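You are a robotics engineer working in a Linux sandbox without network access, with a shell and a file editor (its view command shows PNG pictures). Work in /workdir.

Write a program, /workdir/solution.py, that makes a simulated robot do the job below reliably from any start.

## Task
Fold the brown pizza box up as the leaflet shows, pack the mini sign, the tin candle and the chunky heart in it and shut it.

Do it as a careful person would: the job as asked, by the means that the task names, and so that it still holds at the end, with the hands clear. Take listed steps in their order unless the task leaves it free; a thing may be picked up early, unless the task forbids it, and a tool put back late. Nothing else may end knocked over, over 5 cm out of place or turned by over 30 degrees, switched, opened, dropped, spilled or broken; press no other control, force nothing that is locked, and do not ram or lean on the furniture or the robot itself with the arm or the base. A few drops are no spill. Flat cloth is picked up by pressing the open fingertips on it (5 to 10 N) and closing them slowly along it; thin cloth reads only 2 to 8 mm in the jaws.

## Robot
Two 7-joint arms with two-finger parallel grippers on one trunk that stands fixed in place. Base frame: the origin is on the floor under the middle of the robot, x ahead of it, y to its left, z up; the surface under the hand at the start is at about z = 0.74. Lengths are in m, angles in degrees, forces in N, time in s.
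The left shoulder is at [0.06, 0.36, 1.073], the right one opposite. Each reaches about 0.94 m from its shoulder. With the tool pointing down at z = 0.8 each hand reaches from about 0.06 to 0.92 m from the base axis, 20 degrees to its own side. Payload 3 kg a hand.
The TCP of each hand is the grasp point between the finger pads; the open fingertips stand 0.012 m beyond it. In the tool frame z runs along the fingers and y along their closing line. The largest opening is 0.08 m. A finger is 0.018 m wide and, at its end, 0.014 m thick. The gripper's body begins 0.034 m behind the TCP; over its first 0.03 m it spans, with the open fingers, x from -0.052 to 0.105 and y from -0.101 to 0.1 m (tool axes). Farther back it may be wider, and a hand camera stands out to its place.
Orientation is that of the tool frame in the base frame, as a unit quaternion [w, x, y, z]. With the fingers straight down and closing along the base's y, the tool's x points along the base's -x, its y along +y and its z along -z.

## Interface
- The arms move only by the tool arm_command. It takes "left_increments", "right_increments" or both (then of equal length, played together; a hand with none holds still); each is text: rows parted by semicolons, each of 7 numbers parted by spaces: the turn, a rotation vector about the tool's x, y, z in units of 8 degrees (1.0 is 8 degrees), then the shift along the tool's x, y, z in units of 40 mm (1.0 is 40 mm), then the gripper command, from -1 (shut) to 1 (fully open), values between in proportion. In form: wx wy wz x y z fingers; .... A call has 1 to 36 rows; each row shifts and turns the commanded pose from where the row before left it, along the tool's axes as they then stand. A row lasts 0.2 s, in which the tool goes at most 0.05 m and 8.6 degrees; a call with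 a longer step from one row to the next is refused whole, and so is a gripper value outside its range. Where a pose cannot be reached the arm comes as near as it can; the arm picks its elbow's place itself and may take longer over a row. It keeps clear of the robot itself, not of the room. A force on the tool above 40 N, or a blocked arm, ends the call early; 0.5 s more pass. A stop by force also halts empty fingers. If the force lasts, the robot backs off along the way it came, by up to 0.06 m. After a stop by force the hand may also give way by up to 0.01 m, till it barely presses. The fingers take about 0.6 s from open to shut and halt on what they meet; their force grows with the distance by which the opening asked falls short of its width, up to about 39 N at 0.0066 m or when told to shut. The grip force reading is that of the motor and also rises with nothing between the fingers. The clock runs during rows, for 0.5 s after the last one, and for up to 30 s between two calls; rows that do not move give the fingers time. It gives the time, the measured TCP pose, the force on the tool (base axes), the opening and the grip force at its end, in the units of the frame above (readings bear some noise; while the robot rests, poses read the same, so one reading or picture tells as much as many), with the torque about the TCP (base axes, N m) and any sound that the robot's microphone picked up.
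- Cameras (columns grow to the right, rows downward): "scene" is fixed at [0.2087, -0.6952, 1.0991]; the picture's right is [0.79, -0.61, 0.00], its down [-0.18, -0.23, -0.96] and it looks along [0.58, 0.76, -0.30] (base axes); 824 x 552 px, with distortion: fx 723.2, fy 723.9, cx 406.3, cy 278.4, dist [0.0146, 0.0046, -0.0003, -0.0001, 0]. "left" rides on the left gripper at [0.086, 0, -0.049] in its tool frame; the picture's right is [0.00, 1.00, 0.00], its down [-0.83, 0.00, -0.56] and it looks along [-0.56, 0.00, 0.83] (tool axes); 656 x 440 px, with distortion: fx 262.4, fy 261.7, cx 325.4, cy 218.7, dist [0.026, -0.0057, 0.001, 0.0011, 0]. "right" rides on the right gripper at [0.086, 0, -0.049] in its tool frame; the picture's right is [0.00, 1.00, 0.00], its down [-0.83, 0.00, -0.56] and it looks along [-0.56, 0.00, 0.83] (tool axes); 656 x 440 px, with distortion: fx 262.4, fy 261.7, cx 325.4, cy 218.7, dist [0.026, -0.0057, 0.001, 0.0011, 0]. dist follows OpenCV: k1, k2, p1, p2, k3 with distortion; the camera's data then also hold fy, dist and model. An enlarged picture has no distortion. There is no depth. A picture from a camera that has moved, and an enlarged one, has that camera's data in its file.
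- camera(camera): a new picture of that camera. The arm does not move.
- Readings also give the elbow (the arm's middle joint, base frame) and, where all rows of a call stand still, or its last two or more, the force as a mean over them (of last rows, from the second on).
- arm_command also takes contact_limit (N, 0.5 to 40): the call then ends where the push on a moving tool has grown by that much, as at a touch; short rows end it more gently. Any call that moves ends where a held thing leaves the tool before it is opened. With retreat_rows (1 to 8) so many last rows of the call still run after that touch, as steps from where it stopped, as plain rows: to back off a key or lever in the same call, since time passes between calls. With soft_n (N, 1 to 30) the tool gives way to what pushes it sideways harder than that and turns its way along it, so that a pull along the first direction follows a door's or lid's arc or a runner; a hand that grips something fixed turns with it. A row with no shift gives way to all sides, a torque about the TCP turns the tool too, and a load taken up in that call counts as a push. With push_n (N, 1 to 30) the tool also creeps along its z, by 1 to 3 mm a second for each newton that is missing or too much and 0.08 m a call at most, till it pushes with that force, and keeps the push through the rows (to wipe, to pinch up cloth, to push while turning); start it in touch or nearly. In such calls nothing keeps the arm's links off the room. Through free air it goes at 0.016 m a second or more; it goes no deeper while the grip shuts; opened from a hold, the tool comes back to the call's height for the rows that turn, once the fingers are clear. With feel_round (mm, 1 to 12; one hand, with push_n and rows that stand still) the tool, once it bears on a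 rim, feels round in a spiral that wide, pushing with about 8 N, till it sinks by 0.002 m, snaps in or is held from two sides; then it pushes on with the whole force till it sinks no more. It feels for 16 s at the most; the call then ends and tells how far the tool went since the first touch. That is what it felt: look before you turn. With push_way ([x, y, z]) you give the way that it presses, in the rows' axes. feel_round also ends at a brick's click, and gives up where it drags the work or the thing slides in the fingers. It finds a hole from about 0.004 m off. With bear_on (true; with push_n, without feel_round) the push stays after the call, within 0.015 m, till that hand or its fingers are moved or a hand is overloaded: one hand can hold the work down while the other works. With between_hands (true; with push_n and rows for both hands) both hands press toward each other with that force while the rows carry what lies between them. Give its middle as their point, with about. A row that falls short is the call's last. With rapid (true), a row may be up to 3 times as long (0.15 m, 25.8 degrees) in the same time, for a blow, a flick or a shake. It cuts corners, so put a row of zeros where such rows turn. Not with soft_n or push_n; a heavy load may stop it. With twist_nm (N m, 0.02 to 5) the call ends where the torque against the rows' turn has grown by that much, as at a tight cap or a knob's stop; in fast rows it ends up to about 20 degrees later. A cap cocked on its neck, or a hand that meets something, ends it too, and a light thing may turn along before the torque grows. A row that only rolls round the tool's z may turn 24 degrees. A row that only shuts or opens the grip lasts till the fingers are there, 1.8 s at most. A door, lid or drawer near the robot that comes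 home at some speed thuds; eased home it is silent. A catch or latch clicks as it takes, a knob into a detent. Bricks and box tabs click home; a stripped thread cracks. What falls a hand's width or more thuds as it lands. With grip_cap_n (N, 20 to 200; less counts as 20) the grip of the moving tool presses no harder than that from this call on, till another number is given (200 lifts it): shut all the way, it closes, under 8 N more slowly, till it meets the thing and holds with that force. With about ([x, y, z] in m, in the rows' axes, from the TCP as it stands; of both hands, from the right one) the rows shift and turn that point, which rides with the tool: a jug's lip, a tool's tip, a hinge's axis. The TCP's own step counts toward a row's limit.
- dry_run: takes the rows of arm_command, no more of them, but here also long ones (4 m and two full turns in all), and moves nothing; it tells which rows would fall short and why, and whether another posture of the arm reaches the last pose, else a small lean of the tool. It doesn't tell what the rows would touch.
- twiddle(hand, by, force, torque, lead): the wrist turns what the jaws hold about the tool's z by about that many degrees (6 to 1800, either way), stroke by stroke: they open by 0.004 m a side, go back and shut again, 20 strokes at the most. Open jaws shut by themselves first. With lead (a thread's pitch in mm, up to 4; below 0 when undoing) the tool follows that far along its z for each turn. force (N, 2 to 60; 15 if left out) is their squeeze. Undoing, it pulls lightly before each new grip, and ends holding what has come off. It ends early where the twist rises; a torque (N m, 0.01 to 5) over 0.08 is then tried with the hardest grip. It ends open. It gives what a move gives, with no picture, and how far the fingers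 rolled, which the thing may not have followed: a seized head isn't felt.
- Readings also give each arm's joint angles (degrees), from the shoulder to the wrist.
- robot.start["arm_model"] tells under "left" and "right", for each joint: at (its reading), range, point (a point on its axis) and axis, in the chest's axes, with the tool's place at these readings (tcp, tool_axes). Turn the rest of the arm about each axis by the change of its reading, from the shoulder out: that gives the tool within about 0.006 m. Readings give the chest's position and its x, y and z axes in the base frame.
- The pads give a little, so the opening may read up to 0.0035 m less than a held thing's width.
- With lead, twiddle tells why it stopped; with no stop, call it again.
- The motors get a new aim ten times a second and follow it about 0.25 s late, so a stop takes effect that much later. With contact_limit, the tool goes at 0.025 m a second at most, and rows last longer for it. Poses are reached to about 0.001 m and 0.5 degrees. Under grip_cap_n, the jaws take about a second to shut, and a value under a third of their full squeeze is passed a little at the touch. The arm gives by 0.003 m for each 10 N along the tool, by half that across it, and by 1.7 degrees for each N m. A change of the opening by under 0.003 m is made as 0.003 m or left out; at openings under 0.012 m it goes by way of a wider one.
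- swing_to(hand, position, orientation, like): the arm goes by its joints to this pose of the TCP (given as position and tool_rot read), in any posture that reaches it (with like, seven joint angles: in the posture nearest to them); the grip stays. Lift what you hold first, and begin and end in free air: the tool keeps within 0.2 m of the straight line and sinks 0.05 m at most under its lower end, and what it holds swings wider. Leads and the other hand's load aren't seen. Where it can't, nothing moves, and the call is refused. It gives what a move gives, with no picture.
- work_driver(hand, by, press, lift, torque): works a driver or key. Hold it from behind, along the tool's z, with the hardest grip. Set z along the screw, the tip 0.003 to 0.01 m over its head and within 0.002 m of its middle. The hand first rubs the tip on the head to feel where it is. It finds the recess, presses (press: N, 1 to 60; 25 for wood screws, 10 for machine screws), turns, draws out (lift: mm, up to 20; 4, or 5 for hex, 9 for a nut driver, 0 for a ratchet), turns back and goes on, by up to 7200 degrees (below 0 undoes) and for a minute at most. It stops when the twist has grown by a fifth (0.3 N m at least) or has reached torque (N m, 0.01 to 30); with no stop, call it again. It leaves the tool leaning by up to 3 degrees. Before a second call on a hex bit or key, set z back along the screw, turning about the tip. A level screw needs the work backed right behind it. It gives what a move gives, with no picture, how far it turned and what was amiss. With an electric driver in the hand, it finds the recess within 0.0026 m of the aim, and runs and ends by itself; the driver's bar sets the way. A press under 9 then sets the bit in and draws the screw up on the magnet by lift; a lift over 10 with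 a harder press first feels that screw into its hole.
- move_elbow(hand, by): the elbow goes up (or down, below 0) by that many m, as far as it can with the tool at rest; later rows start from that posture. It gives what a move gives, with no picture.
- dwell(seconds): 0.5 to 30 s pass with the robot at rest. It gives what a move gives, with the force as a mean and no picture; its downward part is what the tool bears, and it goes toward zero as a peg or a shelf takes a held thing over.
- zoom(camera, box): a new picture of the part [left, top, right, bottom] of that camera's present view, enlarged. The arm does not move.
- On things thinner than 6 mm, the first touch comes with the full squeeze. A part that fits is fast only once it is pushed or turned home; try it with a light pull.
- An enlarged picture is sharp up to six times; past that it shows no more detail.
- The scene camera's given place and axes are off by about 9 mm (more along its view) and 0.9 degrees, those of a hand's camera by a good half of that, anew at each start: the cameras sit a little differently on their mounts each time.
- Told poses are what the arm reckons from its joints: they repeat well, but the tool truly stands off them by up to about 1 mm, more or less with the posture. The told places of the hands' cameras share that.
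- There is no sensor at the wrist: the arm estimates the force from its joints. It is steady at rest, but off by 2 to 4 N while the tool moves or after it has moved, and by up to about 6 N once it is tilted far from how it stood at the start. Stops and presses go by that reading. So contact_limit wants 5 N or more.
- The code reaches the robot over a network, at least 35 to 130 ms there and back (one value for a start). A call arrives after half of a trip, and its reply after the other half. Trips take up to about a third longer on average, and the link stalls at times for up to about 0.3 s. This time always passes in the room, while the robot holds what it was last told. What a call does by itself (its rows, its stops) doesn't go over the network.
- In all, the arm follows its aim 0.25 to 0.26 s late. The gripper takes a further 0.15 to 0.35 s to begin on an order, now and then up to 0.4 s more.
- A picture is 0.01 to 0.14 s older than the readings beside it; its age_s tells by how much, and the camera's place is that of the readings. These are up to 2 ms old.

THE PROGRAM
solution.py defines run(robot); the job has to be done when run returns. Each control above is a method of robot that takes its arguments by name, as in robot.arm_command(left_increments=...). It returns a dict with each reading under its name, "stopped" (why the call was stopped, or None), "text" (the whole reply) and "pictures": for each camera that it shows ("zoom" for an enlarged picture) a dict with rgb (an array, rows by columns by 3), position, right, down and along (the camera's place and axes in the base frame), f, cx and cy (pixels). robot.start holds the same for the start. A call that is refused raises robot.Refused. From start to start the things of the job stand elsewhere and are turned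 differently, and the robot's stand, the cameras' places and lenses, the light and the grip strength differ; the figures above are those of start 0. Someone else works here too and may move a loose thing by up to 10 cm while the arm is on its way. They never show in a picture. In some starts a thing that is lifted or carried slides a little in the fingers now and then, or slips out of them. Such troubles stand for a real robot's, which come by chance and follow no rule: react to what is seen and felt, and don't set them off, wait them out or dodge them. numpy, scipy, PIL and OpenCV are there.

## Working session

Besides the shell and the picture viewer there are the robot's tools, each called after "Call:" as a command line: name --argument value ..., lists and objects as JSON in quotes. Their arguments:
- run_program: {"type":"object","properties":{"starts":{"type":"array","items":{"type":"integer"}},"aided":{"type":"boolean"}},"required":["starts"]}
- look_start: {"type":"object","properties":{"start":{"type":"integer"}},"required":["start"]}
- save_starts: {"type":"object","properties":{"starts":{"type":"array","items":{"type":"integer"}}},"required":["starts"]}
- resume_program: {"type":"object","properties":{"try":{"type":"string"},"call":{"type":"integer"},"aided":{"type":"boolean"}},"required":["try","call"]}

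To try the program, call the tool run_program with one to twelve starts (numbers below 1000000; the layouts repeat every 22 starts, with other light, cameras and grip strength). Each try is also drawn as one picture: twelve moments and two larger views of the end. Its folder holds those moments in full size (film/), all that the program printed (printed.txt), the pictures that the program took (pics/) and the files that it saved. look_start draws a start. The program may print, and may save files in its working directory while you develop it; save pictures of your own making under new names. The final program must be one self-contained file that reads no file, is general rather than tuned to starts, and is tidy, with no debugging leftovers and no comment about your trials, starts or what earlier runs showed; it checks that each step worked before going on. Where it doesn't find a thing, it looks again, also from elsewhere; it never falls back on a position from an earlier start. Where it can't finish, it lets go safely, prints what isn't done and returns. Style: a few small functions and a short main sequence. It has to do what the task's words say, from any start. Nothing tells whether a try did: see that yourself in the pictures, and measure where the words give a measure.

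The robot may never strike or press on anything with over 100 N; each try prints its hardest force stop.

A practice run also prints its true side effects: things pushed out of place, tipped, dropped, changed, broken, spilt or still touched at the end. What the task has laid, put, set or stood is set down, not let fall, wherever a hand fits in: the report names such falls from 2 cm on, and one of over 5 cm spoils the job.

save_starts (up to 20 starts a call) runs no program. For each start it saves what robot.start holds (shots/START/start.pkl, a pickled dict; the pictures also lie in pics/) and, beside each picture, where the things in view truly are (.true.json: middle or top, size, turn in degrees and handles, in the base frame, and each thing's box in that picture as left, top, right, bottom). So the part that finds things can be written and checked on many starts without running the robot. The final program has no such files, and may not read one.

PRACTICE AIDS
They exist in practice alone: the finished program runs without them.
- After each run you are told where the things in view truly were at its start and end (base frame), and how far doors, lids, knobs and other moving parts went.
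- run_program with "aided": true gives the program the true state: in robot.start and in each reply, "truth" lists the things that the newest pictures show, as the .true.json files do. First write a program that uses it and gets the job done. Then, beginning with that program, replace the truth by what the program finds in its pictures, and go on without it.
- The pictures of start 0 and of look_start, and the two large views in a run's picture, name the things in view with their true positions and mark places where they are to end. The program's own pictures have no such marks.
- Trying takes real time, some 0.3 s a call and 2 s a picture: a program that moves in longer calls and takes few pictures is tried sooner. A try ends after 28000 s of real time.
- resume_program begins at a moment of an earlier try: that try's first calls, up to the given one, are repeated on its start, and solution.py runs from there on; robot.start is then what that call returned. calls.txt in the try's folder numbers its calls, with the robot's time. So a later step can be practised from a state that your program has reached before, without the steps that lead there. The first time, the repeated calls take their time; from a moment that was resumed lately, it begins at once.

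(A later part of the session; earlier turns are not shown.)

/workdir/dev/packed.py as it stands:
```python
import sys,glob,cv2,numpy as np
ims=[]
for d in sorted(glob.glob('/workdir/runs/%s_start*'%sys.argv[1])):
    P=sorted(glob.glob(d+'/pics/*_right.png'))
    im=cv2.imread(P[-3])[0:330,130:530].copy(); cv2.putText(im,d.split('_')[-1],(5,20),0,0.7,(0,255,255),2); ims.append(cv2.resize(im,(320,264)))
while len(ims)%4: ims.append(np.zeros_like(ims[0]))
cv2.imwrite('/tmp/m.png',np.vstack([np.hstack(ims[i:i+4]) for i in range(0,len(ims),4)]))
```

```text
truly, at the end (base frame, m): brown pizza box middle [0.536, -0.027, 0.741], turned 120.0 degrees; brown pizza box inside top [0.535, -0.027, 0.743], turned 120.0 degrees; brown pizza box lid middle [0.532, -0.029, 0.786], turned to 91.8 degrees (shut 90.0, open 0.0); brown pizza box wall top middle [0.613, 0.018, 0.79], turned to 86.7 degrees (shut 90.0, open 0.0); brown pizza box right lid wing middle [0.493, 0.044, 0.767], turned to 87.7 degrees (shut 90.0, open 0.0); brown pizza box right side middle [0.493, 0.048, 0.766], turned to 89.4 degrees (shut 90.0, open 0.0); brown pizza box right front ear middle [0.584, 0.068, 0.766], turned to 89.6 degrees (shut 90.0, open 0.0); brown pizza box left lid wing middle [0.576, -0.099, 0.767], turned to 87.7 degrees (shut 90.0, open 0.0); brown pizza box left side middle [0.58, -0.102, 0.766], turned to 89.4 degrees (shut 90.0, open 0.0); brown pizza box inner wall middle [0.61, 0.016, 0.766], turned to 92.4 degrees (shut 90.0, open 0.0); brown pizza box lid flap middle [0.605, 0.013, 0.763], turned to 95.2 degrees (shut 90.0, open 0.0); brown pizza box front wall middle [0.616, 0.02, 0.766], turned to 89.4 degrees (shut 90.0, open 0.0); brown pizza box right back ear middle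 [0.43, -0.019, 0.766], turned to 90.0 degrees (shut 90.0, open 0.0); brown pizza box back wall middle [0.457, -0.073, 0.766], turned to 90.5 degrees (shut 90.0, open 0.0); box leaflet middle [0.963, -0.001, 0.873], turned -85.0 degrees
truly, parts that move: brown pizza box right front ear turns from 90 (shut) to 0 (open) degrees: -0 at the start, -76.2 to 99.8 on the way, 89.6 at the end; brown pizza box right lid wing turns from 90 (shut) to 0 (open) degrees: 0 at the start, 0 to 96.8 on the way, 87.7 at the end; brown pizza box right side turns from 90 (shut) to 0 (open) degrees: 0 at the start, 0 to 160.3 on the way, 89.4 at the end; brown pizza box front wall turns from 90 (shut) to 0 (open) degrees: -0 at the start, -0 to 91.4 on the way, 89.4 at the end; brown pizza box wall top turns from 90 (shut) to 0 (open) degrees: -0 at the start, -0 to 89.5 on the way, 86.7 at the end; brown pizza box right back ear turns from 90 (shut) to 0 (open) degrees: 0 at the start, -76.2 to 90 on the way, 90 at the end; brown pizza box inner wall turns from 90 (shut) to 0 (open) degrees: 0 at the start, 0 to 110.3 on the way, 92.4 at the end; brown pizza box lid turns from 90 (shut) to 0 (open) degrees: 0 at the start, -1.3 to 91.8 on the way, 91.8 at the end

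start 7027: the program ran to its end; ended at 916 s after 403 calls; force stops 0; side effects: none; picture: runs/185_start7027/film.png
truly, at the start (base frame, m): brown pizza box middle [0.656, 0.148, 0.741], turned -168.0 degrees; mini sign middle [0.626, -0.231, 0.751], turned 38.0 degrees; brown pizza box inside top [0.657, 0.146, 0.743], turned -168.0 degrees; tin candle middle [0.899, -0.216, 0.756], turned -74.0 degrees; chunky heart middle [0.753, 0.411, 0.75], turned 79.0 degrees; brown pizza box right front ear middle [0.524, 0.24, 0.741], turned to 0.0 degrees (shut 90.0, open 0.0); brown pizza box wall top middle [0.626, 0.288, 0.742], turned to -0.0 degrees (shut 90.0, open 0.0); brown pizza box inner wall middle [0.621, 0.314, 0.742], turned to 0.0 degrees (shut 90.0, open 0.0); brown pizza box front wall middle [0.632, 0.261, 0.741], turned to 0.0 degrees (shut 90.0, open 0.0); brown pizza box right side middle [0.548, 0.125, 0.741], turned to 0.0 degrees (shut 90.0, open 0.0); brown pizza box left front ear middle [0.74, 0.286, 0.742], turned to 0.0 degrees (shut 90.0, open 0.0); brown pizza box right lid wing middle [0.606, -0.097, 0.741], turned to 0.0 degrees (shut 90.0, open 0.0); brown pizza box lid flap middle [0.726, -0.177, 0.741], turned to 0.0 degrees (shut 90.0, open 0.0); brown pizza box left side middle [0.765, 0.171, 0.741], turned to 0.0 degrees (shut 90.0, open 0.0); brown pizza box right back ear middle [0.573, 0.012, 0.741], turned to 0.0 degrees (shut 90.0, open 0.0); brown pizza box lid middle [0.704, -0.073, 0.741], turned to -0.0 degrees (shut 90.0, open 0.0)
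truly, at the end (base frame, m): brown pizza box lid middle [0.535, -0.03, 0.786], turned to 91.7 degrees (shut 90.0, open 0.0); brown pizza box wall top middle [0.614, 0.019, 0.79], turned to 83.1 degrees (shut 90.0, open 0.0); brown pizza box right lid wing middle [0.493, 0.041, 0.767], turned to 87.7 degrees (shut 90.0, open 0.0); brown pizza box right side middle [0.493, 0.046, 0.766], turned to 89.4 degrees (shut 90.0, open 0.0); brown pizza box right front ear middle [0.583, 0.068, 0.766], turned to 89.6 degrees (shut 90.0, open 0.0); brown pizza box left lid wing middle [0.581, -0.099, 0.767], turned to 87.7 degrees (shut 90.0, open 0.0); brown pizza box left side middle [0.585, -0.101, 0.766], turned to 89.4 degrees (shut 90.0, open 0.0); brown pizza box inner wall middle [0.61, 0.017, 0.767], turned to 96.0 degrees (shut 90.0, open 0.0); brown pizza box lid flap middle [0.606, 0.014, 0.763], turned to 93.8 degrees (shut 90.0, open 0.0); brown pizza box front wall middle [0.617, 0.021, 0.766], turned to 89.4 degrees (shut 90.0, open 0.0); brown pizza box right back ear middle [0.432, -0.024, 0.766], turned to 90.0 degrees (shut 90.0, open 0.0); brown pizza box back wall middle [0.461, -0.076, 0.766], turned to 90.5 degrees (shut 90.0, open 0.0); tea towel middle [0.608, -0.457, 0.757], its own corners [[0.734, -0.455, 0.742], [0.639, -0.447, 0.741], [0.485, -0.525, 0.741], [0.557, -0.415, 0.755]], 19% lying open
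truly, parts that move: brown pizza box right front ear turns from 90 (shut) to 0 (open) degrees: 0 at the start, -75.4 to 99.8 on the way, 89.6 at the end; brown pizza box wall top turns from 90 (shut) to 0 (open) degrees: -0 at the start, -0 to 88.4 on the way, 83.1 at the end; brown pizza box inner wall turns from 90 (shut) to 0 (open) degrees: 0 at the start, 0 to 117.9 on the way, 96 at the end; brown pizza box front wall turns from 90 (shut) to 0 (open) degrees: 0 at the start, 0 to 91.9 on the way, 89.4 at the end; brown pizza box right side turns from 90 (shut) to 0 (open) degrees: 0 at the start, -0.2 to 160.1 on the way, 89.4 at the end; brown pizza box left front ear turns from 90 (shut) to 0 (open) degrees: 0 at the start, -76.6 to 102.4 on the way, 89.6 at the end; brown pizza box right lid wing turns from 90 (shut) to 0 (open) degrees: 0 at the start, 0 to 95.7 on the way, 87.7 at the end; brown pizza box lid flap turns from 90 (shut) to 0 (open) degrees: 0 at the start, 0 to 172 on the way, 93.8 at the end

start 7028: the program ran to its end; ended at 998 s after 450 calls; force stops 0; side effects: none; picture: runs/185_start7028/film.png
truly, at the start (base frame, m): brown pizza box middle [0.617, 0.045, 0.741], turned -158.0 degrees; mini sign middle [0.566, -0.315, 0.751], turned 147.0 degrees; brown pizza box inside top [0.617, 0.043, 0.743], turned -158.0 degrees; tin candle middle [0.848, -0.297, 0.756], turned -69.0 degrees; chunky heart middle [0.566, 0.319, 0.75], turned -93.0 degrees; brown pizza box inner wall middle [0.553, 0.203, 0.741], turned to 0.0 degrees (shut 90.0, open 0.0); brown pizza box wall top middle [0.563, 0.178, 0.741], turned to -0.0 degrees (shut 90.0, open 0.0); brown pizza box front wall middle [0.573, 0.152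, 0.741], turned to -0.0 degrees (shut 90.0, open 0.0); brown pizza box right front ear middle [0.47, 0.113, 0.741], turned to -0.0 degrees (shut 90.0, open 0.0); brown pizza box left front ear middle [0.675, 0.195, 0.741], turned to -0.0 degrees (shut 90.0, open 0.0); brown pizza box right side middle [0.514, 0.004, 0.741], turned to 0.0 degrees (shut 90.0, open 0.0); brown pizza box right lid wing middle [0.609, -0.205, 0.741], turned to 0.0 degrees (shut 90.0, open 0.0); brown pizza box left side middle [0.719, 0.086, 0.741], turned to 0.0 degrees (shut 90.0, open 0.0); brown pizza box lid flap middle [0.74, -0.263, 0.741], turned to 0.0 degrees (shut 90.0, open 0.0); brown pizza box lid middle [0.701, -0.165, 0.741], turned to 0.0 degrees (shut 90.0, open 0.0); brown pizza box right back ear middle [0.557, -0.103, 0.741], turned to 0.0 degrees (shut 90.0, open 0.0)
truly, at the end (base frame, m): brown pizza box middle [0.532, -0.031, 0.741], turned 120.0 degrees; brown pizza box inside top [0.53, -0.032, 0.743], turned 120.0 degrees; brown pizza box lid middle [0.528, -0.033, 0.786], turned to 91.7 degrees (shut 90.0, open 0.0); brown pizza box wall top middle [0.608, 0.014, 0.79], turned to 85.9 degrees (shut 90.0, open 0.0); brown pizza box right lid wing middle [0.488, 0.039, 0.767], turned to 87.7 degrees (shut 90.0, open 0.0); brown pizza box right side middle [0.488, 0.044, 0.766], turned to 89.4 degrees (shut 90.0, open 0.0); brown pizza box left lid wing middle [0.572, -0.103, 0.767], turned to 87.8 degrees (shut 90.0, open 0.0); brown pizza box left side middle [0.576, -0.106, 0.766], turned to 89.4 degrees (shut 90.0, open 0.0); brown pizza box inner wall middle [0.605, 0.012, 0.766], turned to 93.2 degrees (shut 90.0, open 0.0); brown pizza box lid flap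 middle [0.6, 0.009, 0.763], turned to 94.4 degrees (shut 90.0, open 0.0); brown pizza box front wall middle [0.611, 0.016, 0.766], turned to 89.4 degrees (shut 90.0, open 0.0); brown pizza box left back ear middle [0.486, -0.127, 0.766], turned to 90.0 degrees (shut 90.0, open 0.0); brown pizza box back wall middle [0.453, -0.077, 0.766], turned to 90.5 degrees (shut 90.0, open 0.0); tea towel middle [0.608, -0.557, 0.757], its own corners [[0.734, -0.555, 0.742], [0.639, -0.547, 0.741], [0.485, -0.625, 0.741], [0.557, -0.516, 0.755]], 19% lying open; box leaflet middle [0.94, 0.038, 0.873], turned -90.0 degrees
truly, parts that move: brown pizza box inner wall turns from 90 (shut) to 0 (open) degrees: 0 at the start, 0 to 110.2 on the way, 93.2 at the end; brown pizza box wall top turns from 90 (shut) to 0 (open) degrees: -0 at the start, -0 to 89.6 on the way, 85.9 at the end; brown pizza box front wall turns from 90 (shut) to 0 (open) degrees: -0 at the start, -0 to 91.3 on the way, 89.4 at the end; brown pizza box right front ear turns from 90 (shut) to 0 (open) degrees: -0 at the start, -76.1 to 99.8 on the way, 89.6 at the end; brown pizza box left front ear turns from 90 (shut) to 0 (open) degrees: -0 at the start, -76.9 to 97.6 on the way, 89.6 at the end; brown pizza box right side turns from 90 (shut) to 0 (open) degrees: 0 at the start, -0.1 to 160.3 on the way, 89.4 at the end; brown pizza box right lid wing turns from 90 (shut) to 0 (open) degrees: 0 at the start, 0 to 95.9 on the way, 87.7 at the end; brown pizza box left side turns from 90 (shut) to 0 (open) degrees: 0 at the start, 0 to 160.5 on the way, 89.4 at the end
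The mini sign slipped from the fingers; looking for it again.
The tin candle slipped from the fingers; looking for it again.

start 7029: the program ran to its end; ended at 925 s after 413 calls; force stops 0; side effects: none; picture: runs/185_start7029/film.png
truly, at the start (base frame, m): brown pizza box middle [0.666, 0.022, 0.741], turned -157.0 degrees; mini sign middle [0.59, -0.268, 0.751], turned -66.0 degrees; brown pizza box inside top [0.666, 0.021, 0.743], turned -157.0 degrees; tin candle middle [0.913, -0.368, 0.756], turned -59.0 degrees; chunky heart middle [0.661, 0.319, 0.75], turned 42.0 degrees; brown pizza box inner wall middle [0.599, 0.179, 0.741], turned to 0.0 degrees (shut 90.0, open 0.0); brown pizza box wall top middle [0.609, 0.154, 0.741], turned to -0.0 degrees (shut 90.0, open 0.0); brown pizza box front wall middle [0.62, 0.129, 0.741], turned to -0.0 degrees (shut 90.0, open 0.0); brown pizza box right front ear middle [0.518, 0.087, 0.741], turned to -0.0 degrees (shut 90.0, open 0.0); brown pizza box left front ear middle [0.721, 0.174, 0.741], turned to -0.0 degrees (shut 90.0, open 0.0); brown pizza box right lid wing middle [0.663, -0.228, 0.741], turned to 0.0 degrees (shut 90.0, open 0.0); brown pizza box right side middle [0.564, -0.021, 0.741], turned to 0.0 degrees (shut 90.0, open 0.0); brown pizza box right back ear middle [0.609, -0.127, 0.741], turned to 0.0 degrees (shut 90.0, open 0.0); brown pizza box left side middle [0.767, 0.066, 0.741], turned to 0.0 degrees (shut 90.0, open 0.0); tea towel middle [0.658, -0.607, 0.757], its own corners [[0.785, -0.605, 0.742], [0.689, -0.597, 0.741], [0.535, -0.675, 0.741], [0.607, -0.565, 0.755]], 19% lying open; brown pizza box lid flap middle [0.796, -0.283, 0.741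], turned to 0.0 degrees (shut 90.0, open 0.0)
truly, at the end (base frame, m): brown pizza box middle [0.589, 0.011, 0.741], turned 121.0 degrees; brown pizza box lid middle [0.585, 0.008, 0.786], turned to 91.7 degrees (shut 90.0, open 0.0); brown pizza box wall top middle [0.664, 0.056, 0.79], turned to 82.9 degrees (shut 90.0, open 0.0); brown pizza box right lid wing middle [0.544, 0.08, 0.767], turned to 87.7 degrees (shut 90.0, open 0.0); brown pizza box right side middle [0.544, 0.085, 0.766], turned to 89.4 degrees (shut 90.0, open 0.0); brown pizza box left lid wing middle [0.63, -0.061, 0.767], turned to 87.7 degrees (shut 90.0, open 0.0); brown pizza box left side middle [0.634, -0.064, 0.766], turned to 89.4 degrees (shut 90.0, open 0.0); brown pizza box inner wall middle [0.661, 0.054, 0.767], turned to 96.2 degrees (shut 90.0, open 0.0); brown pizza box lid flap middle [0.656, 0.052, 0.763], turned to 94.4 degrees (shut 90.0, open 0.0); brown pizza box front wall middle [0.667, 0.058, 0.766], turned to 89.4 degrees (shut 90.0, open 0.0); brown pizza box back wall middle [0.51, -0.037, 0.766], turned to 90.5 degrees (shut 90.0, open 0.0); box leaflet middle [1.005, 0.027, 0.873], turned -87.0 degrees
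truly, parts that move: brown pizza box inner wall turns from 90 (shut) to 0 (open) degrees: 0 at the start, 0 to 121.2 on the way, 96.2 at the end; brown pizza box wall top turns from 90 (shut) to 0 (open) degrees: -0 at the start, -0 to 88.2 on the way, 82.9 at the end; brown pizza box front wall turns from 90 (shut) to 0 (open) degrees: -0 at the start, -0.1 to 91.7 on the way, 89.4 at the end; brown pizza box right front ear turns from 90 (shut) to 0 (open) degrees: -0 at the start, -75.7 to 98.6 on the way, 89.6 at the end; brown pizza box left front ear turns from 90 (shut) to 0 (open) degrees: -0 at the start, -75.2 to 100.7 on the way, 89.6 at the end; brown pizza box right lid wing turns from 90 (shut) to 0 (open) degrees: 0 at the start, 0 to 96.9 on the way, 87.7 at the end; brown pizza box right side turns from 90 (shut) to 0 (open) degrees: 0 at the start, 0 to 160.2 on the way, 89.4 at the end; brown pizza box right back ear turns from 90 (shut) to 0 (open) degrees: 0 at the start, -75.7 to 90 on the way, 90 at the end

start 7030: the program ran to its end; ended at 897 s after 389 calls; force stops 0; side effects: none; picture: runs/185_start7030/film.png
truly, at the start (base frame, m): brown pizza box middle [0.659, -0.012, 0.741], turned -162.0 degrees; mini sign middle [0.594, -0.385, 0.751], turned 166.0 degrees; brown pizza box inside top [0.659, -0.013, 0.743], turned -162.0 degrees; tin candle middle [0.584, -0.283, 0.756], turned 114.0 degrees; chunky heart middle [0.773, 0.314, 0.75], turned 115.0 degrees; brown pizza box right lid wing middle [0.632, -0.261, 0.741], turned to 0.0 degrees (shut 90.0, open 0.0); brown pizza box right back ear middle [0.588, -0.155, 0.741], turned to 0.0 degrees (shut 90.0, open 0.0); brown pizza box wall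 top middle [0.615, 0.125, 0.741], turned to -0.0 degrees (shut 90.0, open 0.0); brown pizza box inner wall middle [0.607, 0.15, 0.741], turned to 0.0 degrees (shut 90.0, open 0.0); brown pizza box left front ear middle [0.728, 0.134, 0.741], turned to -0.0 degrees (shut 90.0, open 0.0); brown pizza box front wall middle [0.623, 0.099, 0.741], turned to -0.0 degrees (shut 90.0, open 0.0); brown pizza box lid middle [0.727, -0.227, 0.741], turned to 0.0 degrees (shut 90.0, open 0.0); brown pizza box lid flap middle [0.759, -0.328, 0.741], turned to 0.0 degrees (shut 90.0, open 0.0); brown pizza box left side middle [0.764, 0.022, 0.741], turned to 0.0 degrees (shut 90.0, open 0.0); brown pizza box right front ear middle [0.518, 0.067, 0.741], turned to -0.0 degrees (shut 90.0, open 0.0); brown pizza box back wall middle [0.694, -0.122, 0.741], turned to -0.0 degrees (shut 90.0, open 0.0)
truly, at the end (base frame, m): brown pizza box middle [0.583, 0.009, 0.741], turned 121.0 degrees; brown pizza box inside top [0.582, 0.008, 0.743], turned 121.0 degrees; brown pizza box lid middle [0.579, 0.006, 0.786], turned to 91.7 degrees (shut 90.0, open 0.0); brown pizza box wall top middle [0.659, 0.055, 0.79], turned to 86.3 degrees (shut 90.0, open 0.0); brown pizza box right lid wing middle [0.539, 0.078, 0.767], turned to 87.7 degrees (shut 90.0, open 0.0); brown pizza box right side middle [0.538, 0.083, 0.766], turned to 89.4 degrees (shut 90.0, open 0.0); brown pizza box left lid wing middle [0.624, -0.063, 0.767], turned to 87.8 degrees (shut 90.0, open 0.0); brown pizza box left side middle [0.628, -0.066, 0.766], turned to 89.4 degrees (shut 90.0, open 0.0); brown pizza box inner wall middle [0.656, 0.053, 0.766], turned to 92.8 degrees (shut 90.0, open 0.0); brown pizza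 box lid flap middle [0.651, 0.05, 0.763], turned to 94.3 degrees (shut 90.0, open 0.0); brown pizza box front wall middle [0.662, 0.056, 0.766], turned to 89.4 degrees (shut 90.0, open 0.0); brown pizza box right back ear middle [0.477, 0.014, 0.766], turned to 90.0 degrees (shut 90.0, open 0.0); brown pizza box back wall middle [0.505, -0.039, 0.766], turned to 90.5 degrees (shut 90.0, open 0.0); box leaflet middle [0.988, -0.123, 0.873], turned -89.0 degrees
truly, parts that move: brown pizza box right lid wing turns from 90 (shut) to 0 (open) degrees: 0 at the start, 0 to 95.1 on the way, 87.7 at the end; brown pizza box right back ear turns from 90 (shut) to 0 (open) degrees: 0 at the start, -73.9 to 90 on the way, 90 at the end; brown pizza box wall top turns from 90 (shut) to 0 (open) degrees: -0 at the start, -0 to 89.1 on the way, 86.3 at the end; brown pizza box inner wall turns from 90 (shut) to 0 (open) degrees: 0 at the start, 0 to 108.1 on the way, 92.8 at the end; brown pizza box left front ear turns from 90 (shut) to 0 (open) degrees: -0 at the start, -75.8 to 100 on the way, 89.6 at the end; brown pizza box front wall turns from 90 (shut) to 0 (open) degrees: -0 at the start, -0.1 to 91.6 on the way, 89.4 at the end; brown pizza box lid turns from 90 (shut) to 0 (open) degrees: 0 at the start, -0.9 to 91.7 on the way, 91.7 at the end; brown pizza box lid flap turns from 90 (shut) to 0 (open) degrees: 0 at the start, 0 to 172 on the way, 94.3 at the end

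start 7031: the program ran to its end; ended at 1045 s after 454 calls; force stops 0; side effects: none; picture: runs/185_start7031/film.png
truly, at the start (base frame, m): brown pizza box middle [0.676, 0.015, 0.741], turned 149.0 degrees; mini sign middle [0.7, -0.331, 0.751], turned -66.0 degrees; brown pizza box inside top [0.675, 0.013, 0.743], turned 149.0 degrees; tin candle middle [0.948, -0.297, 0.756], turned -77.0 degrees; chunky heart middle [0.757, 0.307, 0.75], turned -155.0 degrees; brown pizza box right front ear middle [0.643, 0.173, 0.741], turned to -0.0 degrees (shut 90.0, open 0.0); brown pizza box lid flap middle [0.504, -0.269, 0.741], turned to 0.0 degrees (shut 90.0, open 0.0); brown pizza box right side middle [0.582, 0.072, 0.741], turned to 0.0 degrees (shut 90.0, open 0.0); brown pizza box left lid wing middle [0.643, -0.234, 0.741], turned to 0.0 degrees (shut 90.0, open 0.0); brown pizza box lid middle [0.559, -0.179, 0.741], turned to 0.0 degrees (shut 90.0, open 0.0); brown pizza box front wall middle [0.737, 0.114, 0.741], turned to -0.0 degrees (shut 90.0, open 0.0); brown pizza box wall top middle [0.751, 0.137, 0.741], turned to -0.0 degrees (shut 90.0, open 0.0); brown pizza box inner wall middle [0.765, 0.16, 0.741], turned to 0.0 degrees (shut 90.0, open 0.0); brown pizza box right lid wing middle [0.471, -0.129, 0.741], turned to 0.0 degrees (shut 90.0, open 0.0); brown pizza box right back ear middle [0.522, -0.026, 0.741], turned to 0.0 degrees (shut 90.0, open 0.0); brown pizza box back wall middle [0.616, -0.084, 0.741], turned to -0.0 degrees (shut 90.0, open 0.0)
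truly, at the end (base frame, m): brown pizza box middle [0.585, 0.01, 0.741], turned 121.0 degrees; brown pizza box inside top [0.584, 0.009, 0.743], turned 121.0 degrees; brown pizza box lid middle [0.582, 0.007, 0.786], turned to 91.7 degrees (shut 90.0, open 0.0); brown pizza box wall top middle [0.661, 0.056, 0.79], turned to 83.7 degrees (shut 90.0, open 0.0); brown pizza box right lid wing middle [0.54, 0.079, 0.767], turned to 87.7 degrees (shut 90.0, open 0.0); brown pizza box right side middle [0.54, 0.084, 0.766], turned to 89.4 degrees (shut 90.0, open 0.0); brown pizza box right front ear middle [0.631, 0.105, 0.766], turned to 89.6 degrees (shut 90.0, open 0.0); brown pizza box left lid wing middle [0.627, -0.062, 0.767], turned to 87.7 degrees (shut 90.0, open 0.0); brown pizza box left side middle [0.631, -0.064, 0.766], turned to 89.4 degrees (shut 90.0, open 0.0); brown pizza box inner wall middle [0.658, 0.054, 0.767], turned to 95.4 degrees (shut 90.0, open 0.0); brown pizza box lid flap middle [0.653, 0.051, 0.763], turned to 94.4 degrees (shut 90.0, open 0.0); brown pizza box front wall middle [0.664, 0.058, 0.766], turned to 89.4 degrees (shut 90.0, open 0.0); brown pizza box right back ear middle [0.479, 0.015, 0.766], turned to 90.0 degrees (shut 90.0, open 0.0); brown pizza box back wall middle [0.507, -0.038, 0.766], turned to 90.5 degrees (shut 90.0, open 0.0); box leaflet middle [1.022, 0.035, 0.873], turned -91.0 degrees
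truly, parts that move: brown pizza box right front ear turns from 90 (shut) to 0 (open) degrees: -0 at the start, -76.3 to 100.5 on the way, 89.6 at the end; brown pizza box lid flap turns from 90 (shut) to 0 (open) degrees: 0 at the start, -0.1 to 172 on the way, 94.4 at the end; brown pizza box right side turns from 90 (shut) to 0 (open) degrees: 0 at the start, 0 to 160.4 on the way, 89.4 at the end; brown pizza box left lid wing turns from 90 (shut) to 0 (open) degrees: 0 at the start, 0 to 103 on the way, 87.7 at the end; brown pizza box lid turns from 90 (shut) to 0 (open) degrees: 0 at the start, -1.1 to 91.7 on the way, 91.7 at the end; brown pizza box front wall turns from 90 (shut) to 0 (open) degrees: -0 at the start, -0 to 91.8 on the way, 89.4 at the end; brown pizza box wall top turns from 90 (shut) to 0 (open) degrees: -0 at the start, -0 to 89 on the way, 83.7 at the end; brown pizza box inner wall turns from 90 (shut) to 0 (open) degrees: 0 at the start, 0 to 116.8 on the way, 95.4 at the end

start 7032: the program ran to its end; ended at 870 s after 385 calls; force stops 0; side effects: none; picture: runs/185_start7032/film.png
truly, at the start (base frame, m): brown pizza box middle [0.695, 0.056, 0.741], turned 176.0 degrees; mini sign middle [0.638, -0.411, 0.751], turned 47.0 degrees; brown pizza box inside top [0.695, 0.055, 0.743], turned 176.0 degrees; tin candle middle [0.736, -0.363, 0.756], turned -15.0 degrees; chunky heart middle [0.904, 0.314, 0.75], turned 3.0 degrees; brown pizza box right front ear middle [0.593, 0.181, 0.741], turned to -0.0 degrees (shut 90.0, open 0.0); brown pizza box lid flap middle [0.671, -0.275, 0.741], turned to 0.0 degrees (shut 90.0, open 0.0); brown pizza box right side middle [0.585, 0.064, 0.741],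 turned to 0.0 degrees (shut 90.0, open 0.0); brown pizza box right lid wing middle [0.578, -0.165, 0.741], turned to 0.0 degrees (shut 90.0, open 0.0); brown pizza box lid middle [0.679, -0.169, 0.741], turned to 0.0 degrees (shut 90.0, open 0.0); brown pizza box front wall middle [0.703, 0.172, 0.741], turned to -0.0 degrees (shut 90.0, open 0.0); brown pizza box wall top middle [0.705, 0.199, 0.741], turned to -0.0 degrees (shut 90.0, open 0.0); brown pizza box inner wall middle [0.707, 0.226, 0.741], turned to 0.0 degrees (shut 90.0, open 0.0); brown pizza box right back ear middle [0.577, -0.051, 0.741], turned to 0.0 degrees (shut 90.0, open 0.0); brown pizza box left lid wing middle [0.779, -0.18, 0.741], turned to 0.0 degrees (shut 90.0, open 0.0); brown pizza box back wall middle [0.687, -0.059, 0.741], turned to -0.0 degrees (shut 90.0, open 0.0)
truly, at the end (base frame, m): brown pizza box middle [0.634, 0.043, 0.741], turned 120.0 degrees; brown pizza box inside top [0.632, 0.043, 0.743], turned 120.0 degrees; brown pizza box lid middle [0.63, 0.041, 0.786], turned to 91.7 degrees (shut 90.0, open 0.0); brown pizza box wall top middle [0.71, 0.088, 0.79], turned to 89.1 degrees (shut 90.0, open 0.0); brown pizza box right lid wing middle [0.591, 0.114, 0.767], turned to 87.7 degrees (shut 90.0, open 0.0); brown pizza box right side middle [0.59, 0.119, 0.766], turned to 89.4 degrees (shut 90.0, open 0.0); brown pizza box right front ear middle [0.682, 0.137, 0.766], turned to 89.6 degrees (shut 90.0, open 0.0); brown pizza box left lid wing middle [0.673, -0.029, 0.767], turned to 87.7 degrees (shut 90.0, open 0.0); brown pizza box left side middle [0.677, -0.032, 0.766], turned to 89.4 degrees (shut 90.0, open 0.0); brown pizza box inner wall middle [0.707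, 0.086, 0.766], turned to 90.0 degrees (shut 90.0, open 0.0); brown pizza box lid flap middle [0.703, 0.083, 0.763], turned to 93.8 degrees (shut 90.0, open 0.0); brown pizza box front wall middle [0.713, 0.089, 0.766], turned to 89.4 degrees (shut 90.0, open 0.0); brown pizza box back wall middle [0.555, -0.002, 0.766], turned to 90.5 degrees (shut 90.0, open 0.0); box leaflet middle [1.052, 0.041, 0.873], turned -96.0 degrees
truly, parts that move: brown pizza box right front ear turns from 90 (shut) to 0 (open) degrees: -0 at the start, -72.5 to 99.9 on the way, 89.6 at the end; brown pizza box lid flap turns from 90 (shut) to 0 (open) degrees: 0 at the start, 0 to 172 on the way, 93.8 at the end; brown pizza box right side turns from 90 (shut) to 0 (open) degrees: 0 at the start, 0 to 159.2 on the way, 89.4 at the end; brown pizza box right lid wing turns from 90 (shut) to 0 (open) degrees: 0 at the start, 0 to 95.7 on the way, 87.7 at the end; brown pizza box lid turns from 90 (shut) to 0 (open) degrees: 0 at the start, -1.3 to 91.7 on the way, 91.7 at the end; brown pizza box front wall turns from 90 (shut) to 0 (open) degrees: -0 at the start, -0 to 90.7 on the way, 89.4 at the end; brown pizza box wall top turns from 90 (shut) to 0 (open) degrees: -0 at the start, -0 to 97.2 on the way, 89.1 at the end; brown pizza box inner wall turns from 90 (shut) to 0 (open) degrees: 0 at the start, 0 to 109 on the way, 90 at the end
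```

View /workdir/runs/184_start5020/film.png

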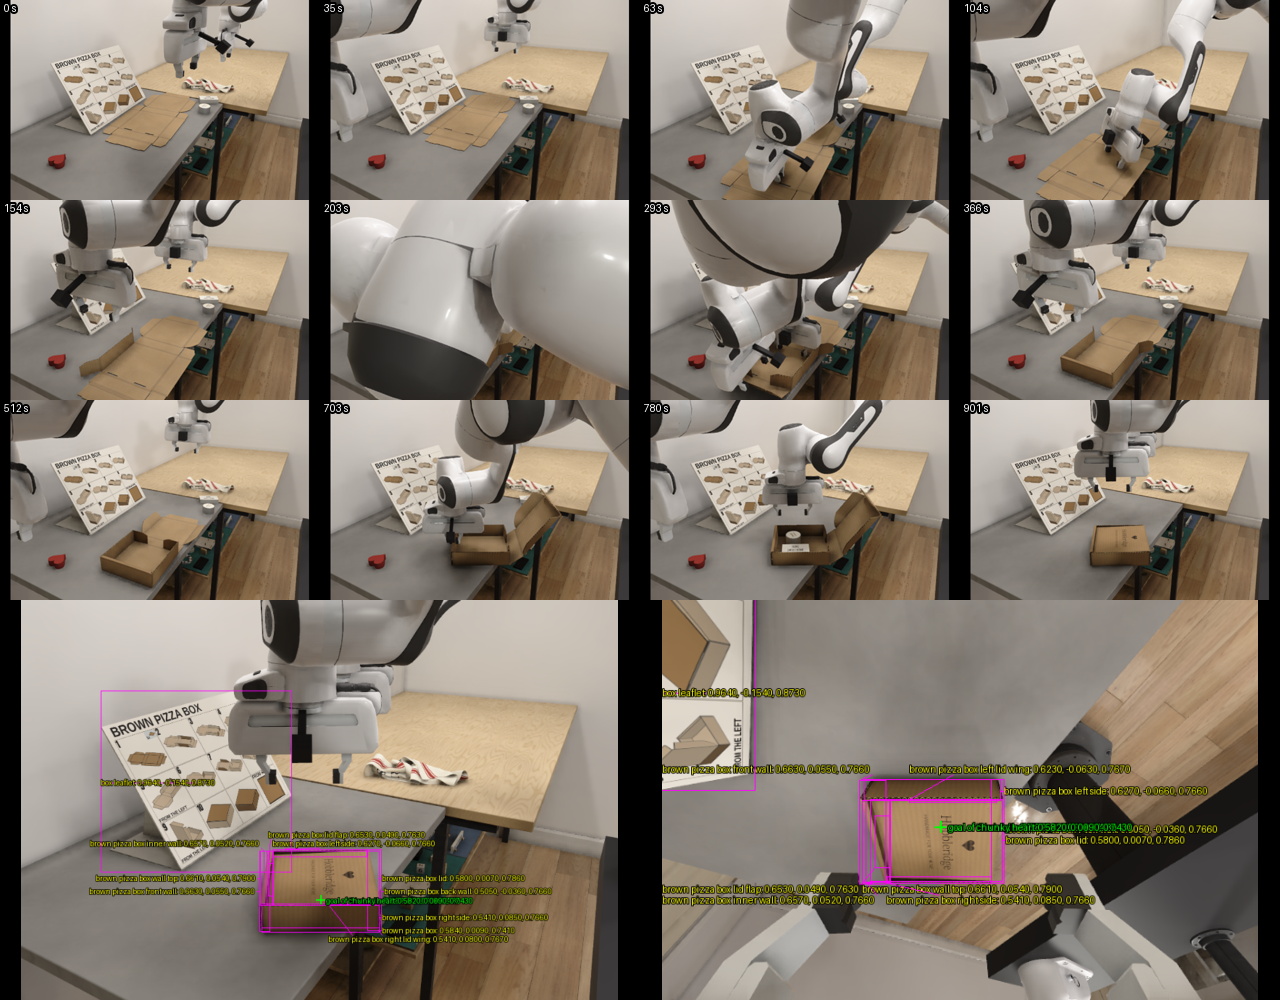

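```bash
cd /workdir && for d in runs/185_start*; do echo "== $d $(cat $d/printed.txt | tr '\n' '|')"; done; python3 dev/packed.py 185; cmp solution.py runs/185_start7021/solution.py && cmp solution.py runs/184_start5013/solution.py && echo same; python3 -c "print(sorted({s%22 for s in [*range(5013,5025),*range(7021,7033)]}))"
```

```text
== runs/185_start7021 
== runs/185_start7022 
== runs/185_start7023 
== runs/185_start7024 The tin candle slipped from the fingers; looking for it again.|
== runs/185_start7025 
== runs/185_start7026 
== runs/185_start7027 
== runs/185_start7028 The mini sign slipped from the fingers; looking for it again.|The tin candle slipped from the fingers; looking for it again.|
== runs/185_start7029 
== runs/185_start7030 
== runs/185_start7031 
== runs/185_start7032 
same
[0, 1, 2, 3, 4, 5, 6, 7, 8, 9, 10, 11, 12, 13, 14, 19, 20, 21]
```

View /tmp/m.png

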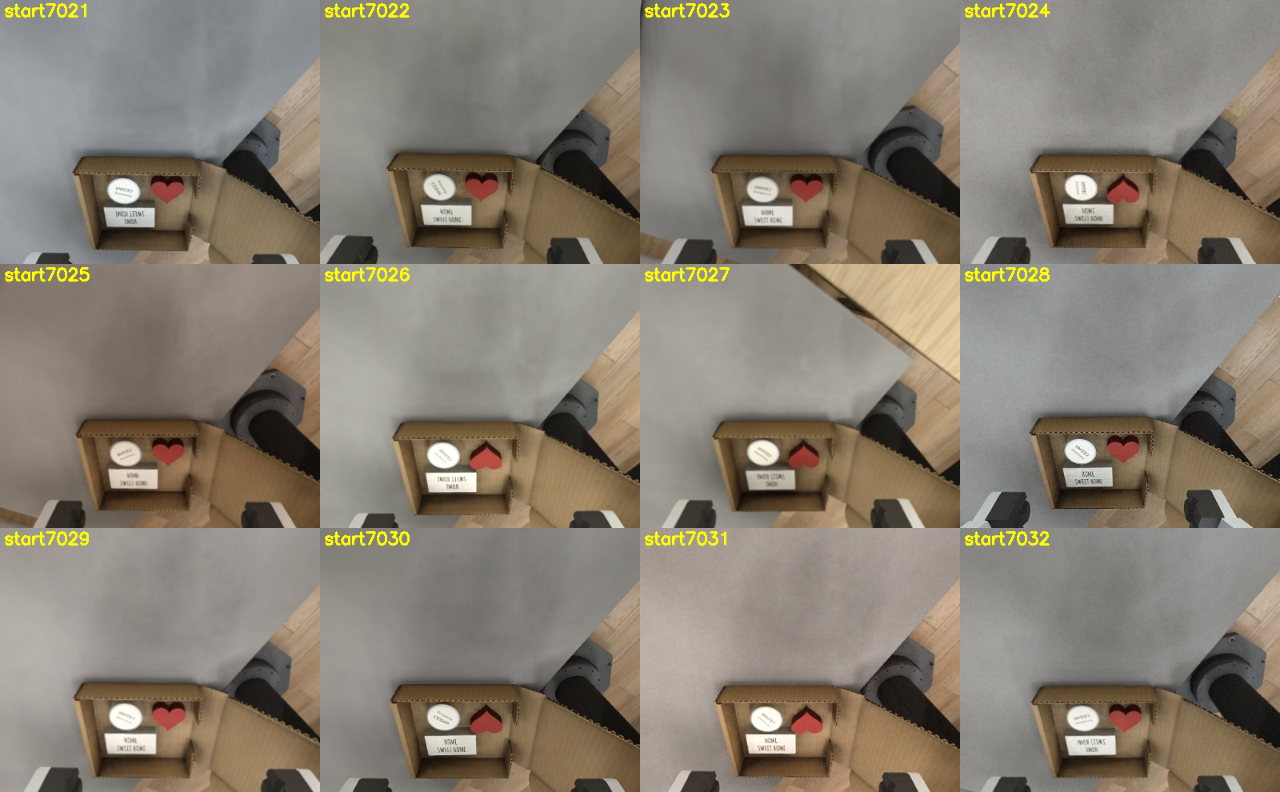

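Call:
run_program --starts '[7033,7034,7035,7036,7037,7038,7039,7040,440015,440016,440017,440018]'

```text
start 7033: the program ran to its end; ended at 968 s after 428 calls; force stops 0; side effects: none; picture: runs/186_start7033/film.png
truly, at the start (base frame, m): brown pizza box middle [0.679, 0.094, 0.741], turned 175.0 degrees; mini sign middle [0.866, -0.297, 0.751], turned 38.0 degrees; brown pizza box inside top [0.679, 0.093, 0.743], turned 175.0 degrees; tin candle middle [0.505, -0.264, 0.756], turned 85.0 degrees; chunky heart middle [0.629, 0.358, 0.75], turned 23.0 degrees; brown pizza box lid flap middle [0.648, -0.237, 0.741], turned to 0.0 degrees (shut 90.0, open 0.0); brown pizza box lid middle [0.658, -0.131, 0.741], turned to 0.0 degrees (shut 90.0, open 0.0); brown pizza box right lid wing middle [0.557, -0.125, 0.741], turned to 0.0 degrees (shut 90.0, open 0.0); brown pizza box right side middle [0.569, 0.105, 0.741], turned to 0.0 degrees (shut 90.0, open 0.0); brown pizza box left lid wing middle [0.758, -0.144, 0.741], turned to 0.0 degrees (shut 90.0, open 0.0); brown pizza box right front ear middle [0.58, 0.221, 0.741], turned to -0.0 degrees (shut 90.0, open 0.0); brown pizza box back wall middle [0.668, -0.021, 0.741], turned to -0.0 degrees (shut 90.0, open 0.0); brown pizza box front wall middle [0.69, 0.21, 0.741], turned to -0.0 degrees (shut 90.0, open 0.0); brown pizza box right back ear middle [0.558, -0.01, 0.741], turned to 0.0 degrees (shut 90.0, open 0.0); brown pizza box wall top middle [0.693, 0.237, 0.741], turned to -0.0 degrees (shut 90.0, open 0.0); brown pizza box inner wall middle [0.695, 0.264, 0.741], turned to 0.0 degrees (shut 90.0, open 0.0)
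truly, at the end (base frame, m): brown pizza box middle [0.533, -0.03, 0.741], turned 121.0 degrees; brown pizza box inside top [0.531, -0.031, 0.743], turned 121.0 degrees; brown pizza box lid middle [0.529, -0.032, 0.786], turned to 91.7 degrees (shut 90.0, open 0.0); brown pizza box wall top middle [0.609, 0.016, 0.79], turned to 84.3 degrees (shut 90.0, open 0.0); brown pizza box right lid wing middle [0.488, 0.04, 0.767], turned to 87.7 degrees (shut 90.0, open 0.0); brown pizza box right side middle [0.488, 0.045, 0.766], turned to 89.4 degrees (shut 90.0, open 0.0); brown pizza box left lid wing middle [0.574, -0.102, 0.767], turned to 87.7 degrees (shut 90.0, open 0.0); brown pizza box left side middle [0.578, -0.104, 0.766], turned to 89.4 degrees (shut 90.0, open 0.0); brown pizza box inner wall middle [0.605, 0.014, 0.767], turned to 94.8 degrees (shut 90.0, open 0.0); brown pizza box lid flap middle [0.601, 0.011, 0.763], turned to 94.2 degrees (shut 90.0, open 0.0); brown pizza box front wall middle [0.612, 0.018, 0.766], turned to 89.4 degrees (shut 90.0, open 0.0); brown pizza box right back ear middle [0.426, -0.024, 0.766], turned to 90.0 degrees (shut 90.0, open 0.0); brown pizza box back wall middle [0.455, -0.077, 0.766], turned to 90.5 degrees (shut 90.0, open 0.0); box leaflet middle [0.924, -0.012, 0.873], turned -97.0 degrees; tea towel middle [0.608, -0.557, 0.757], its own corners [[0.734, -0.555, 0.742], [0.639, -0.547, 0.741], [0.485, -0.625, 0.741], [0.557, -0.516, 0.755]], 19% lying open
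truly, parts that move: brown pizza box lid flap turns from 90 (shut) to 0 (open) degrees: 0 at the start, 0 to 172 on the way, 94.2 at the end; brown pizza box lid turns from 90 (shut) to 0 (open) degrees: 0 at the start, -1.2 to 91.7 on the way, 91.7 at the end; brown pizza box right lid wing turns from 90 (shut) to 0 (open) degrees: 0 at the start, 0 to 97.8 on the way, 87.7 at the end; brown pizza box right side turns from 90 (shut) to 0 (open) degrees: 0 at the start, 0 to 160 on the way, 89.4 at the end; brown pizza box left lid wing turns from 90 (shut) to 0 (open) degrees: 0 at the start, 0 to 101.2 on the way, 87.7 at the end; brown pizza box right front ear turns from 90 (shut) to 0 (open) degrees: -0 at the start, -75.1 to 100.1 on the way, 89.6 at the end; brown pizza box back wall turns from 90 (shut) to 0 (open) degrees: -0 at the start, -1 to 90.5 on the way, 90.5 at the end; brown pizza box front wall turns from 90 (shut) to 0 (open) degrees: -0 at the start, -0 to 91.8 on the way, 89.4 at the end

start 7034: the program ran to its end; ended at 972 s after 435 calls; force stops 0; side effects: none; picture: runs/186_start7034/film.png
truly, at the start (base frame, m): brown pizza box middle [0.625, 0.067, 0.741], turned -176.0 degrees; mini sign middle [0.512, -0.321, 0.751], turned 81.0 degrees; brown pizza box inside top [0.625, 0.065, 0.743], turned -176.0 degrees; tin candle middle [0.848, -0.257, 0.756], turned 54.0 degrees; chunky heart middle [0.729, 0.365, 0.75], turned 143.0 degrees; brown pizza box lid flap middle [0.647, -0.264, 0.741], turned to 0.0 degrees (shut 90.0, open 0.0); brown pizza box inner wall middle [0.614, 0.237, 0.741], turned to 0.0 degrees (shut 90.0, open 0.0); brown pizza box wall top middle [0.616, 0.21, 0.741], turned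 to -0.0 degrees (shut 90.0, open 0.0); brown pizza box front wall middle [0.617, 0.183, 0.741], turned to -0.0 degrees (shut 90.0, open 0.0); brown pizza box lid middle [0.64, -0.159, 0.741], turned to 0.0 degrees (shut 90.0, open 0.0); brown pizza box right lid wing middle [0.54, -0.169, 0.741], turned to 0.0 degrees (shut 90.0, open 0.0); brown pizza box right front ear middle [0.507, 0.177, 0.741], turned to -0.0 degrees (shut 90.0, open 0.0); brown pizza box left front ear middle [0.727, 0.191, 0.741], turned to -0.0 degrees (shut 90.0, open 0.0); brown pizza box left lid wing middle [0.741, -0.155, 0.741], turned to 0.0 degrees (shut 90.0, open 0.0); brown pizza box right side middle [0.515, 0.06, 0.741], turned to 0.0 degrees (shut 90.0, open 0.0); tea towel middle [0.608, -0.557, 0.757], its own corners [[0.734, -0.555, 0.742], [0.639, -0.547, 0.741], [0.485, -0.625, 0.741], [0.557, -0.516, 0.755]], 19% lying open
truly, at the end (base frame, m): brown pizza box middle [0.534, -0.031, 0.741], turned 120.0 degrees; brown pizza box inside top [0.532, -0.032, 0.743], turned 120.0 degrees; brown pizza box lid middle [0.53, -0.034, 0.786], turned to 91.7 degrees (shut 90.0, open 0.0); brown pizza box wall top middle [0.61, 0.014, 0.79], turned to 83.5 degrees (shut 90.0, open 0.0); brown pizza box right lid wing middle [0.49, 0.039, 0.767], turned to 87.7 degrees (shut 90.0, open 0.0); brown pizza box right side middle [0.49, 0.043, 0.766], turned to 89.4 degrees (shut 90.0, open 0.0); brown pizza box left lid wing middle [0.574, -0.104, 0.767], turned to 87.7 degrees (shut 90.0, open 0.0); brown pizza box inner wall middle [0.607, 0.012, 0.767], turned to 95.6 degrees (shut 90.0, open 0.0); brown pizza box left side middle [0.578, -0.106, 0.766], turned to 89.4 degrees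 (shut 90.0, open 0.0); brown pizza box lid flap middle [0.602, 0.009, 0.763], turned to 93.6 degrees (shut 90.0, open 0.0); brown pizza box front wall middle [0.613, 0.015, 0.766], turned to 89.4 degrees (shut 90.0, open 0.0); brown pizza box right back ear middle [0.427, -0.025, 0.766], turned to 90.0 degrees (shut 90.0, open 0.0); brown pizza box back wall middle [0.455, -0.078, 0.766], turned to 90.5 degrees (shut 90.0, open 0.0); tea towel middle [0.608, -0.557, 0.757], its own corners [[0.734, -0.555, 0.742], [0.639, -0.547, 0.741], [0.485, -0.625, 0.741], [0.557, -0.516, 0.755]], 19% lying open
truly, parts that move: brown pizza box lid flap turns from 90 (shut) to 0 (open) degrees: 0 at the start, 0 to 172 on the way, 93.6 at the end; brown pizza box inner wall turns from 90 (shut) to 0 (open) degrees: 0 at the start, 0 to 121.1 on the way, 95.6 at the end; brown pizza box wall top turns from 90 (shut) to 0 (open) degrees: -0 at the start, -0 to 89.5 on the way, 83.5 at the end; brown pizza box front wall turns from 90 (shut) to 0 (open) degrees: -0 at the start, -0.1 to 92.1 on the way, 89.4 at the end; brown pizza box lid turns from 90 (shut) to 0 (open) degrees: 0 at the start, -1.1 to 91.7 on the way, 91.7 at the end; brown pizza box right lid wing turns from 90 (shut) to 0 (open) degrees: 0 at the start, 0 to 94.9 on the way, 87.7 at the end; brown pizza box right front ear turns from 90 (shut) to 0 (open) degrees: -0 at the start, -75.1 to 100.6 on the way, 89.6 at the end; brown pizza box left front ear turns from 90 (shut) to 0 (open) degrees: -0 at the start, -77.5 to 104.9 on the way, 89.6 at the end

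start 7035: the program ran to its end; ended at 988 s after 441 calls; force stops 0; side effects: none; picture: runs/186_start7035/film.png
truly, at the start (base frame, m): brown pizza box middle [0.687, -0.059, 0.741], turned -162.0 degrees; mini sign middle [0.563, -0.312, 0.751], turned -73.0 degrees; brown pizza box inside top [0.688, -0.061, 0.743], turned -162.0 degrees; tin candle middle [0.874, -0.439, 0.756], turned 0.0 degrees; chunky heart middle [0.64, 0.24, 0.75], turned 174.0 degrees; brown pizza box inner wall middle [0.634, 0.103, 0.741], turned to 0.0 degrees (shut 90.0, open 0.0); brown pizza box wall top middle [0.642, 0.077, 0.741], turned to -0.0 degrees (shut 90.0, open 0.0); brown pizza box front wall middle [0.651, 0.051, 0.741], turned to -0.0 degrees (shut 90.0, open 0.0); brown pizza box left front ear middle [0.755, 0.087, 0.741], turned to -0.0 degrees (shut 90.0, open 0.0); brown pizza box right back ear middle [0.618, -0.203, 0.741], turned to 0.0 degrees (shut 90.0, open 0.0); brown pizza box right lid wing middle [0.663, -0.308, 0.741], turned to 0.0 degrees (shut 90.0, open 0.0); brown pizza box right front ear middle [0.545, 0.018, 0.741], turned to -0.0 degrees (shut 90.0, open 0.0); brown pizza box right side middle [0.582, -0.094, 0.741], turned to 0.0 degrees (shut 90.0, open 0.0); brown pizza box left side middle [0.792, -0.024, 0.741], turned to 0.0 degrees (shut 90.0, open 0.0); brown pizza box back wall middle [0.723, -0.169, 0.741], turned to -0.0 degrees (shut 90.0, open 0.0); brown pizza box lid middle [0.758, -0.274, 0.741], turned to 0.0 degrees (shut 90.0, open 0.0)
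truly, at the end (base frame, m): brown pizza box middle [0.59, 0.013, 0.741], turned 119.0 degrees; brown pizza box lid middle [0.586, 0.01, 0.786], turned to 91.7 degrees (shut 90.0, open 0.0); brown pizza box wall top middle [0.667, 0.056, 0.79], turned to 83.9 degrees (shut 90.0, open 0.0); brown pizza box right lid wing middle [0.548, 0.084, 0.767], turned to 87.7 degrees (shut 90.0, open 0.0); brown pizza box right side middle [0.548, 0.089, 0.766], turned to 89.4 degrees (shut 90.0, open 0.0); brown pizza box left lid wing middle [0.628, -0.061, 0.767], turned to 87.7 degrees (shut 90.0, open 0.0); brown pizza box left side middle [0.632, -0.063, 0.766], turned to 89.4 degrees (shut 90.0, open 0.0); brown pizza box inner wall middle [0.664, 0.054, 0.767], turned to 95.2 degrees (shut 90.0, open 0.0); brown pizza box lid flap middle [0.66, 0.051, 0.763], turned to 94.1 degrees (shut 90.0, open 0.0); brown pizza box front wall middle [0.67, 0.057, 0.766], turned to 89.4 degrees (shut 90.0, open 0.0); brown pizza box right back ear middle [0.484, 0.022, 0.766], turned to 90.0 degrees (shut 90.0, open 0.0); brown pizza box back wall middle [0.51, -0.032, 0.766], turned to 90.5 degrees (shut 90.0, open 0.0); box leaflet middle [0.974, -0.017, 0.873], turned -92.0 degrees
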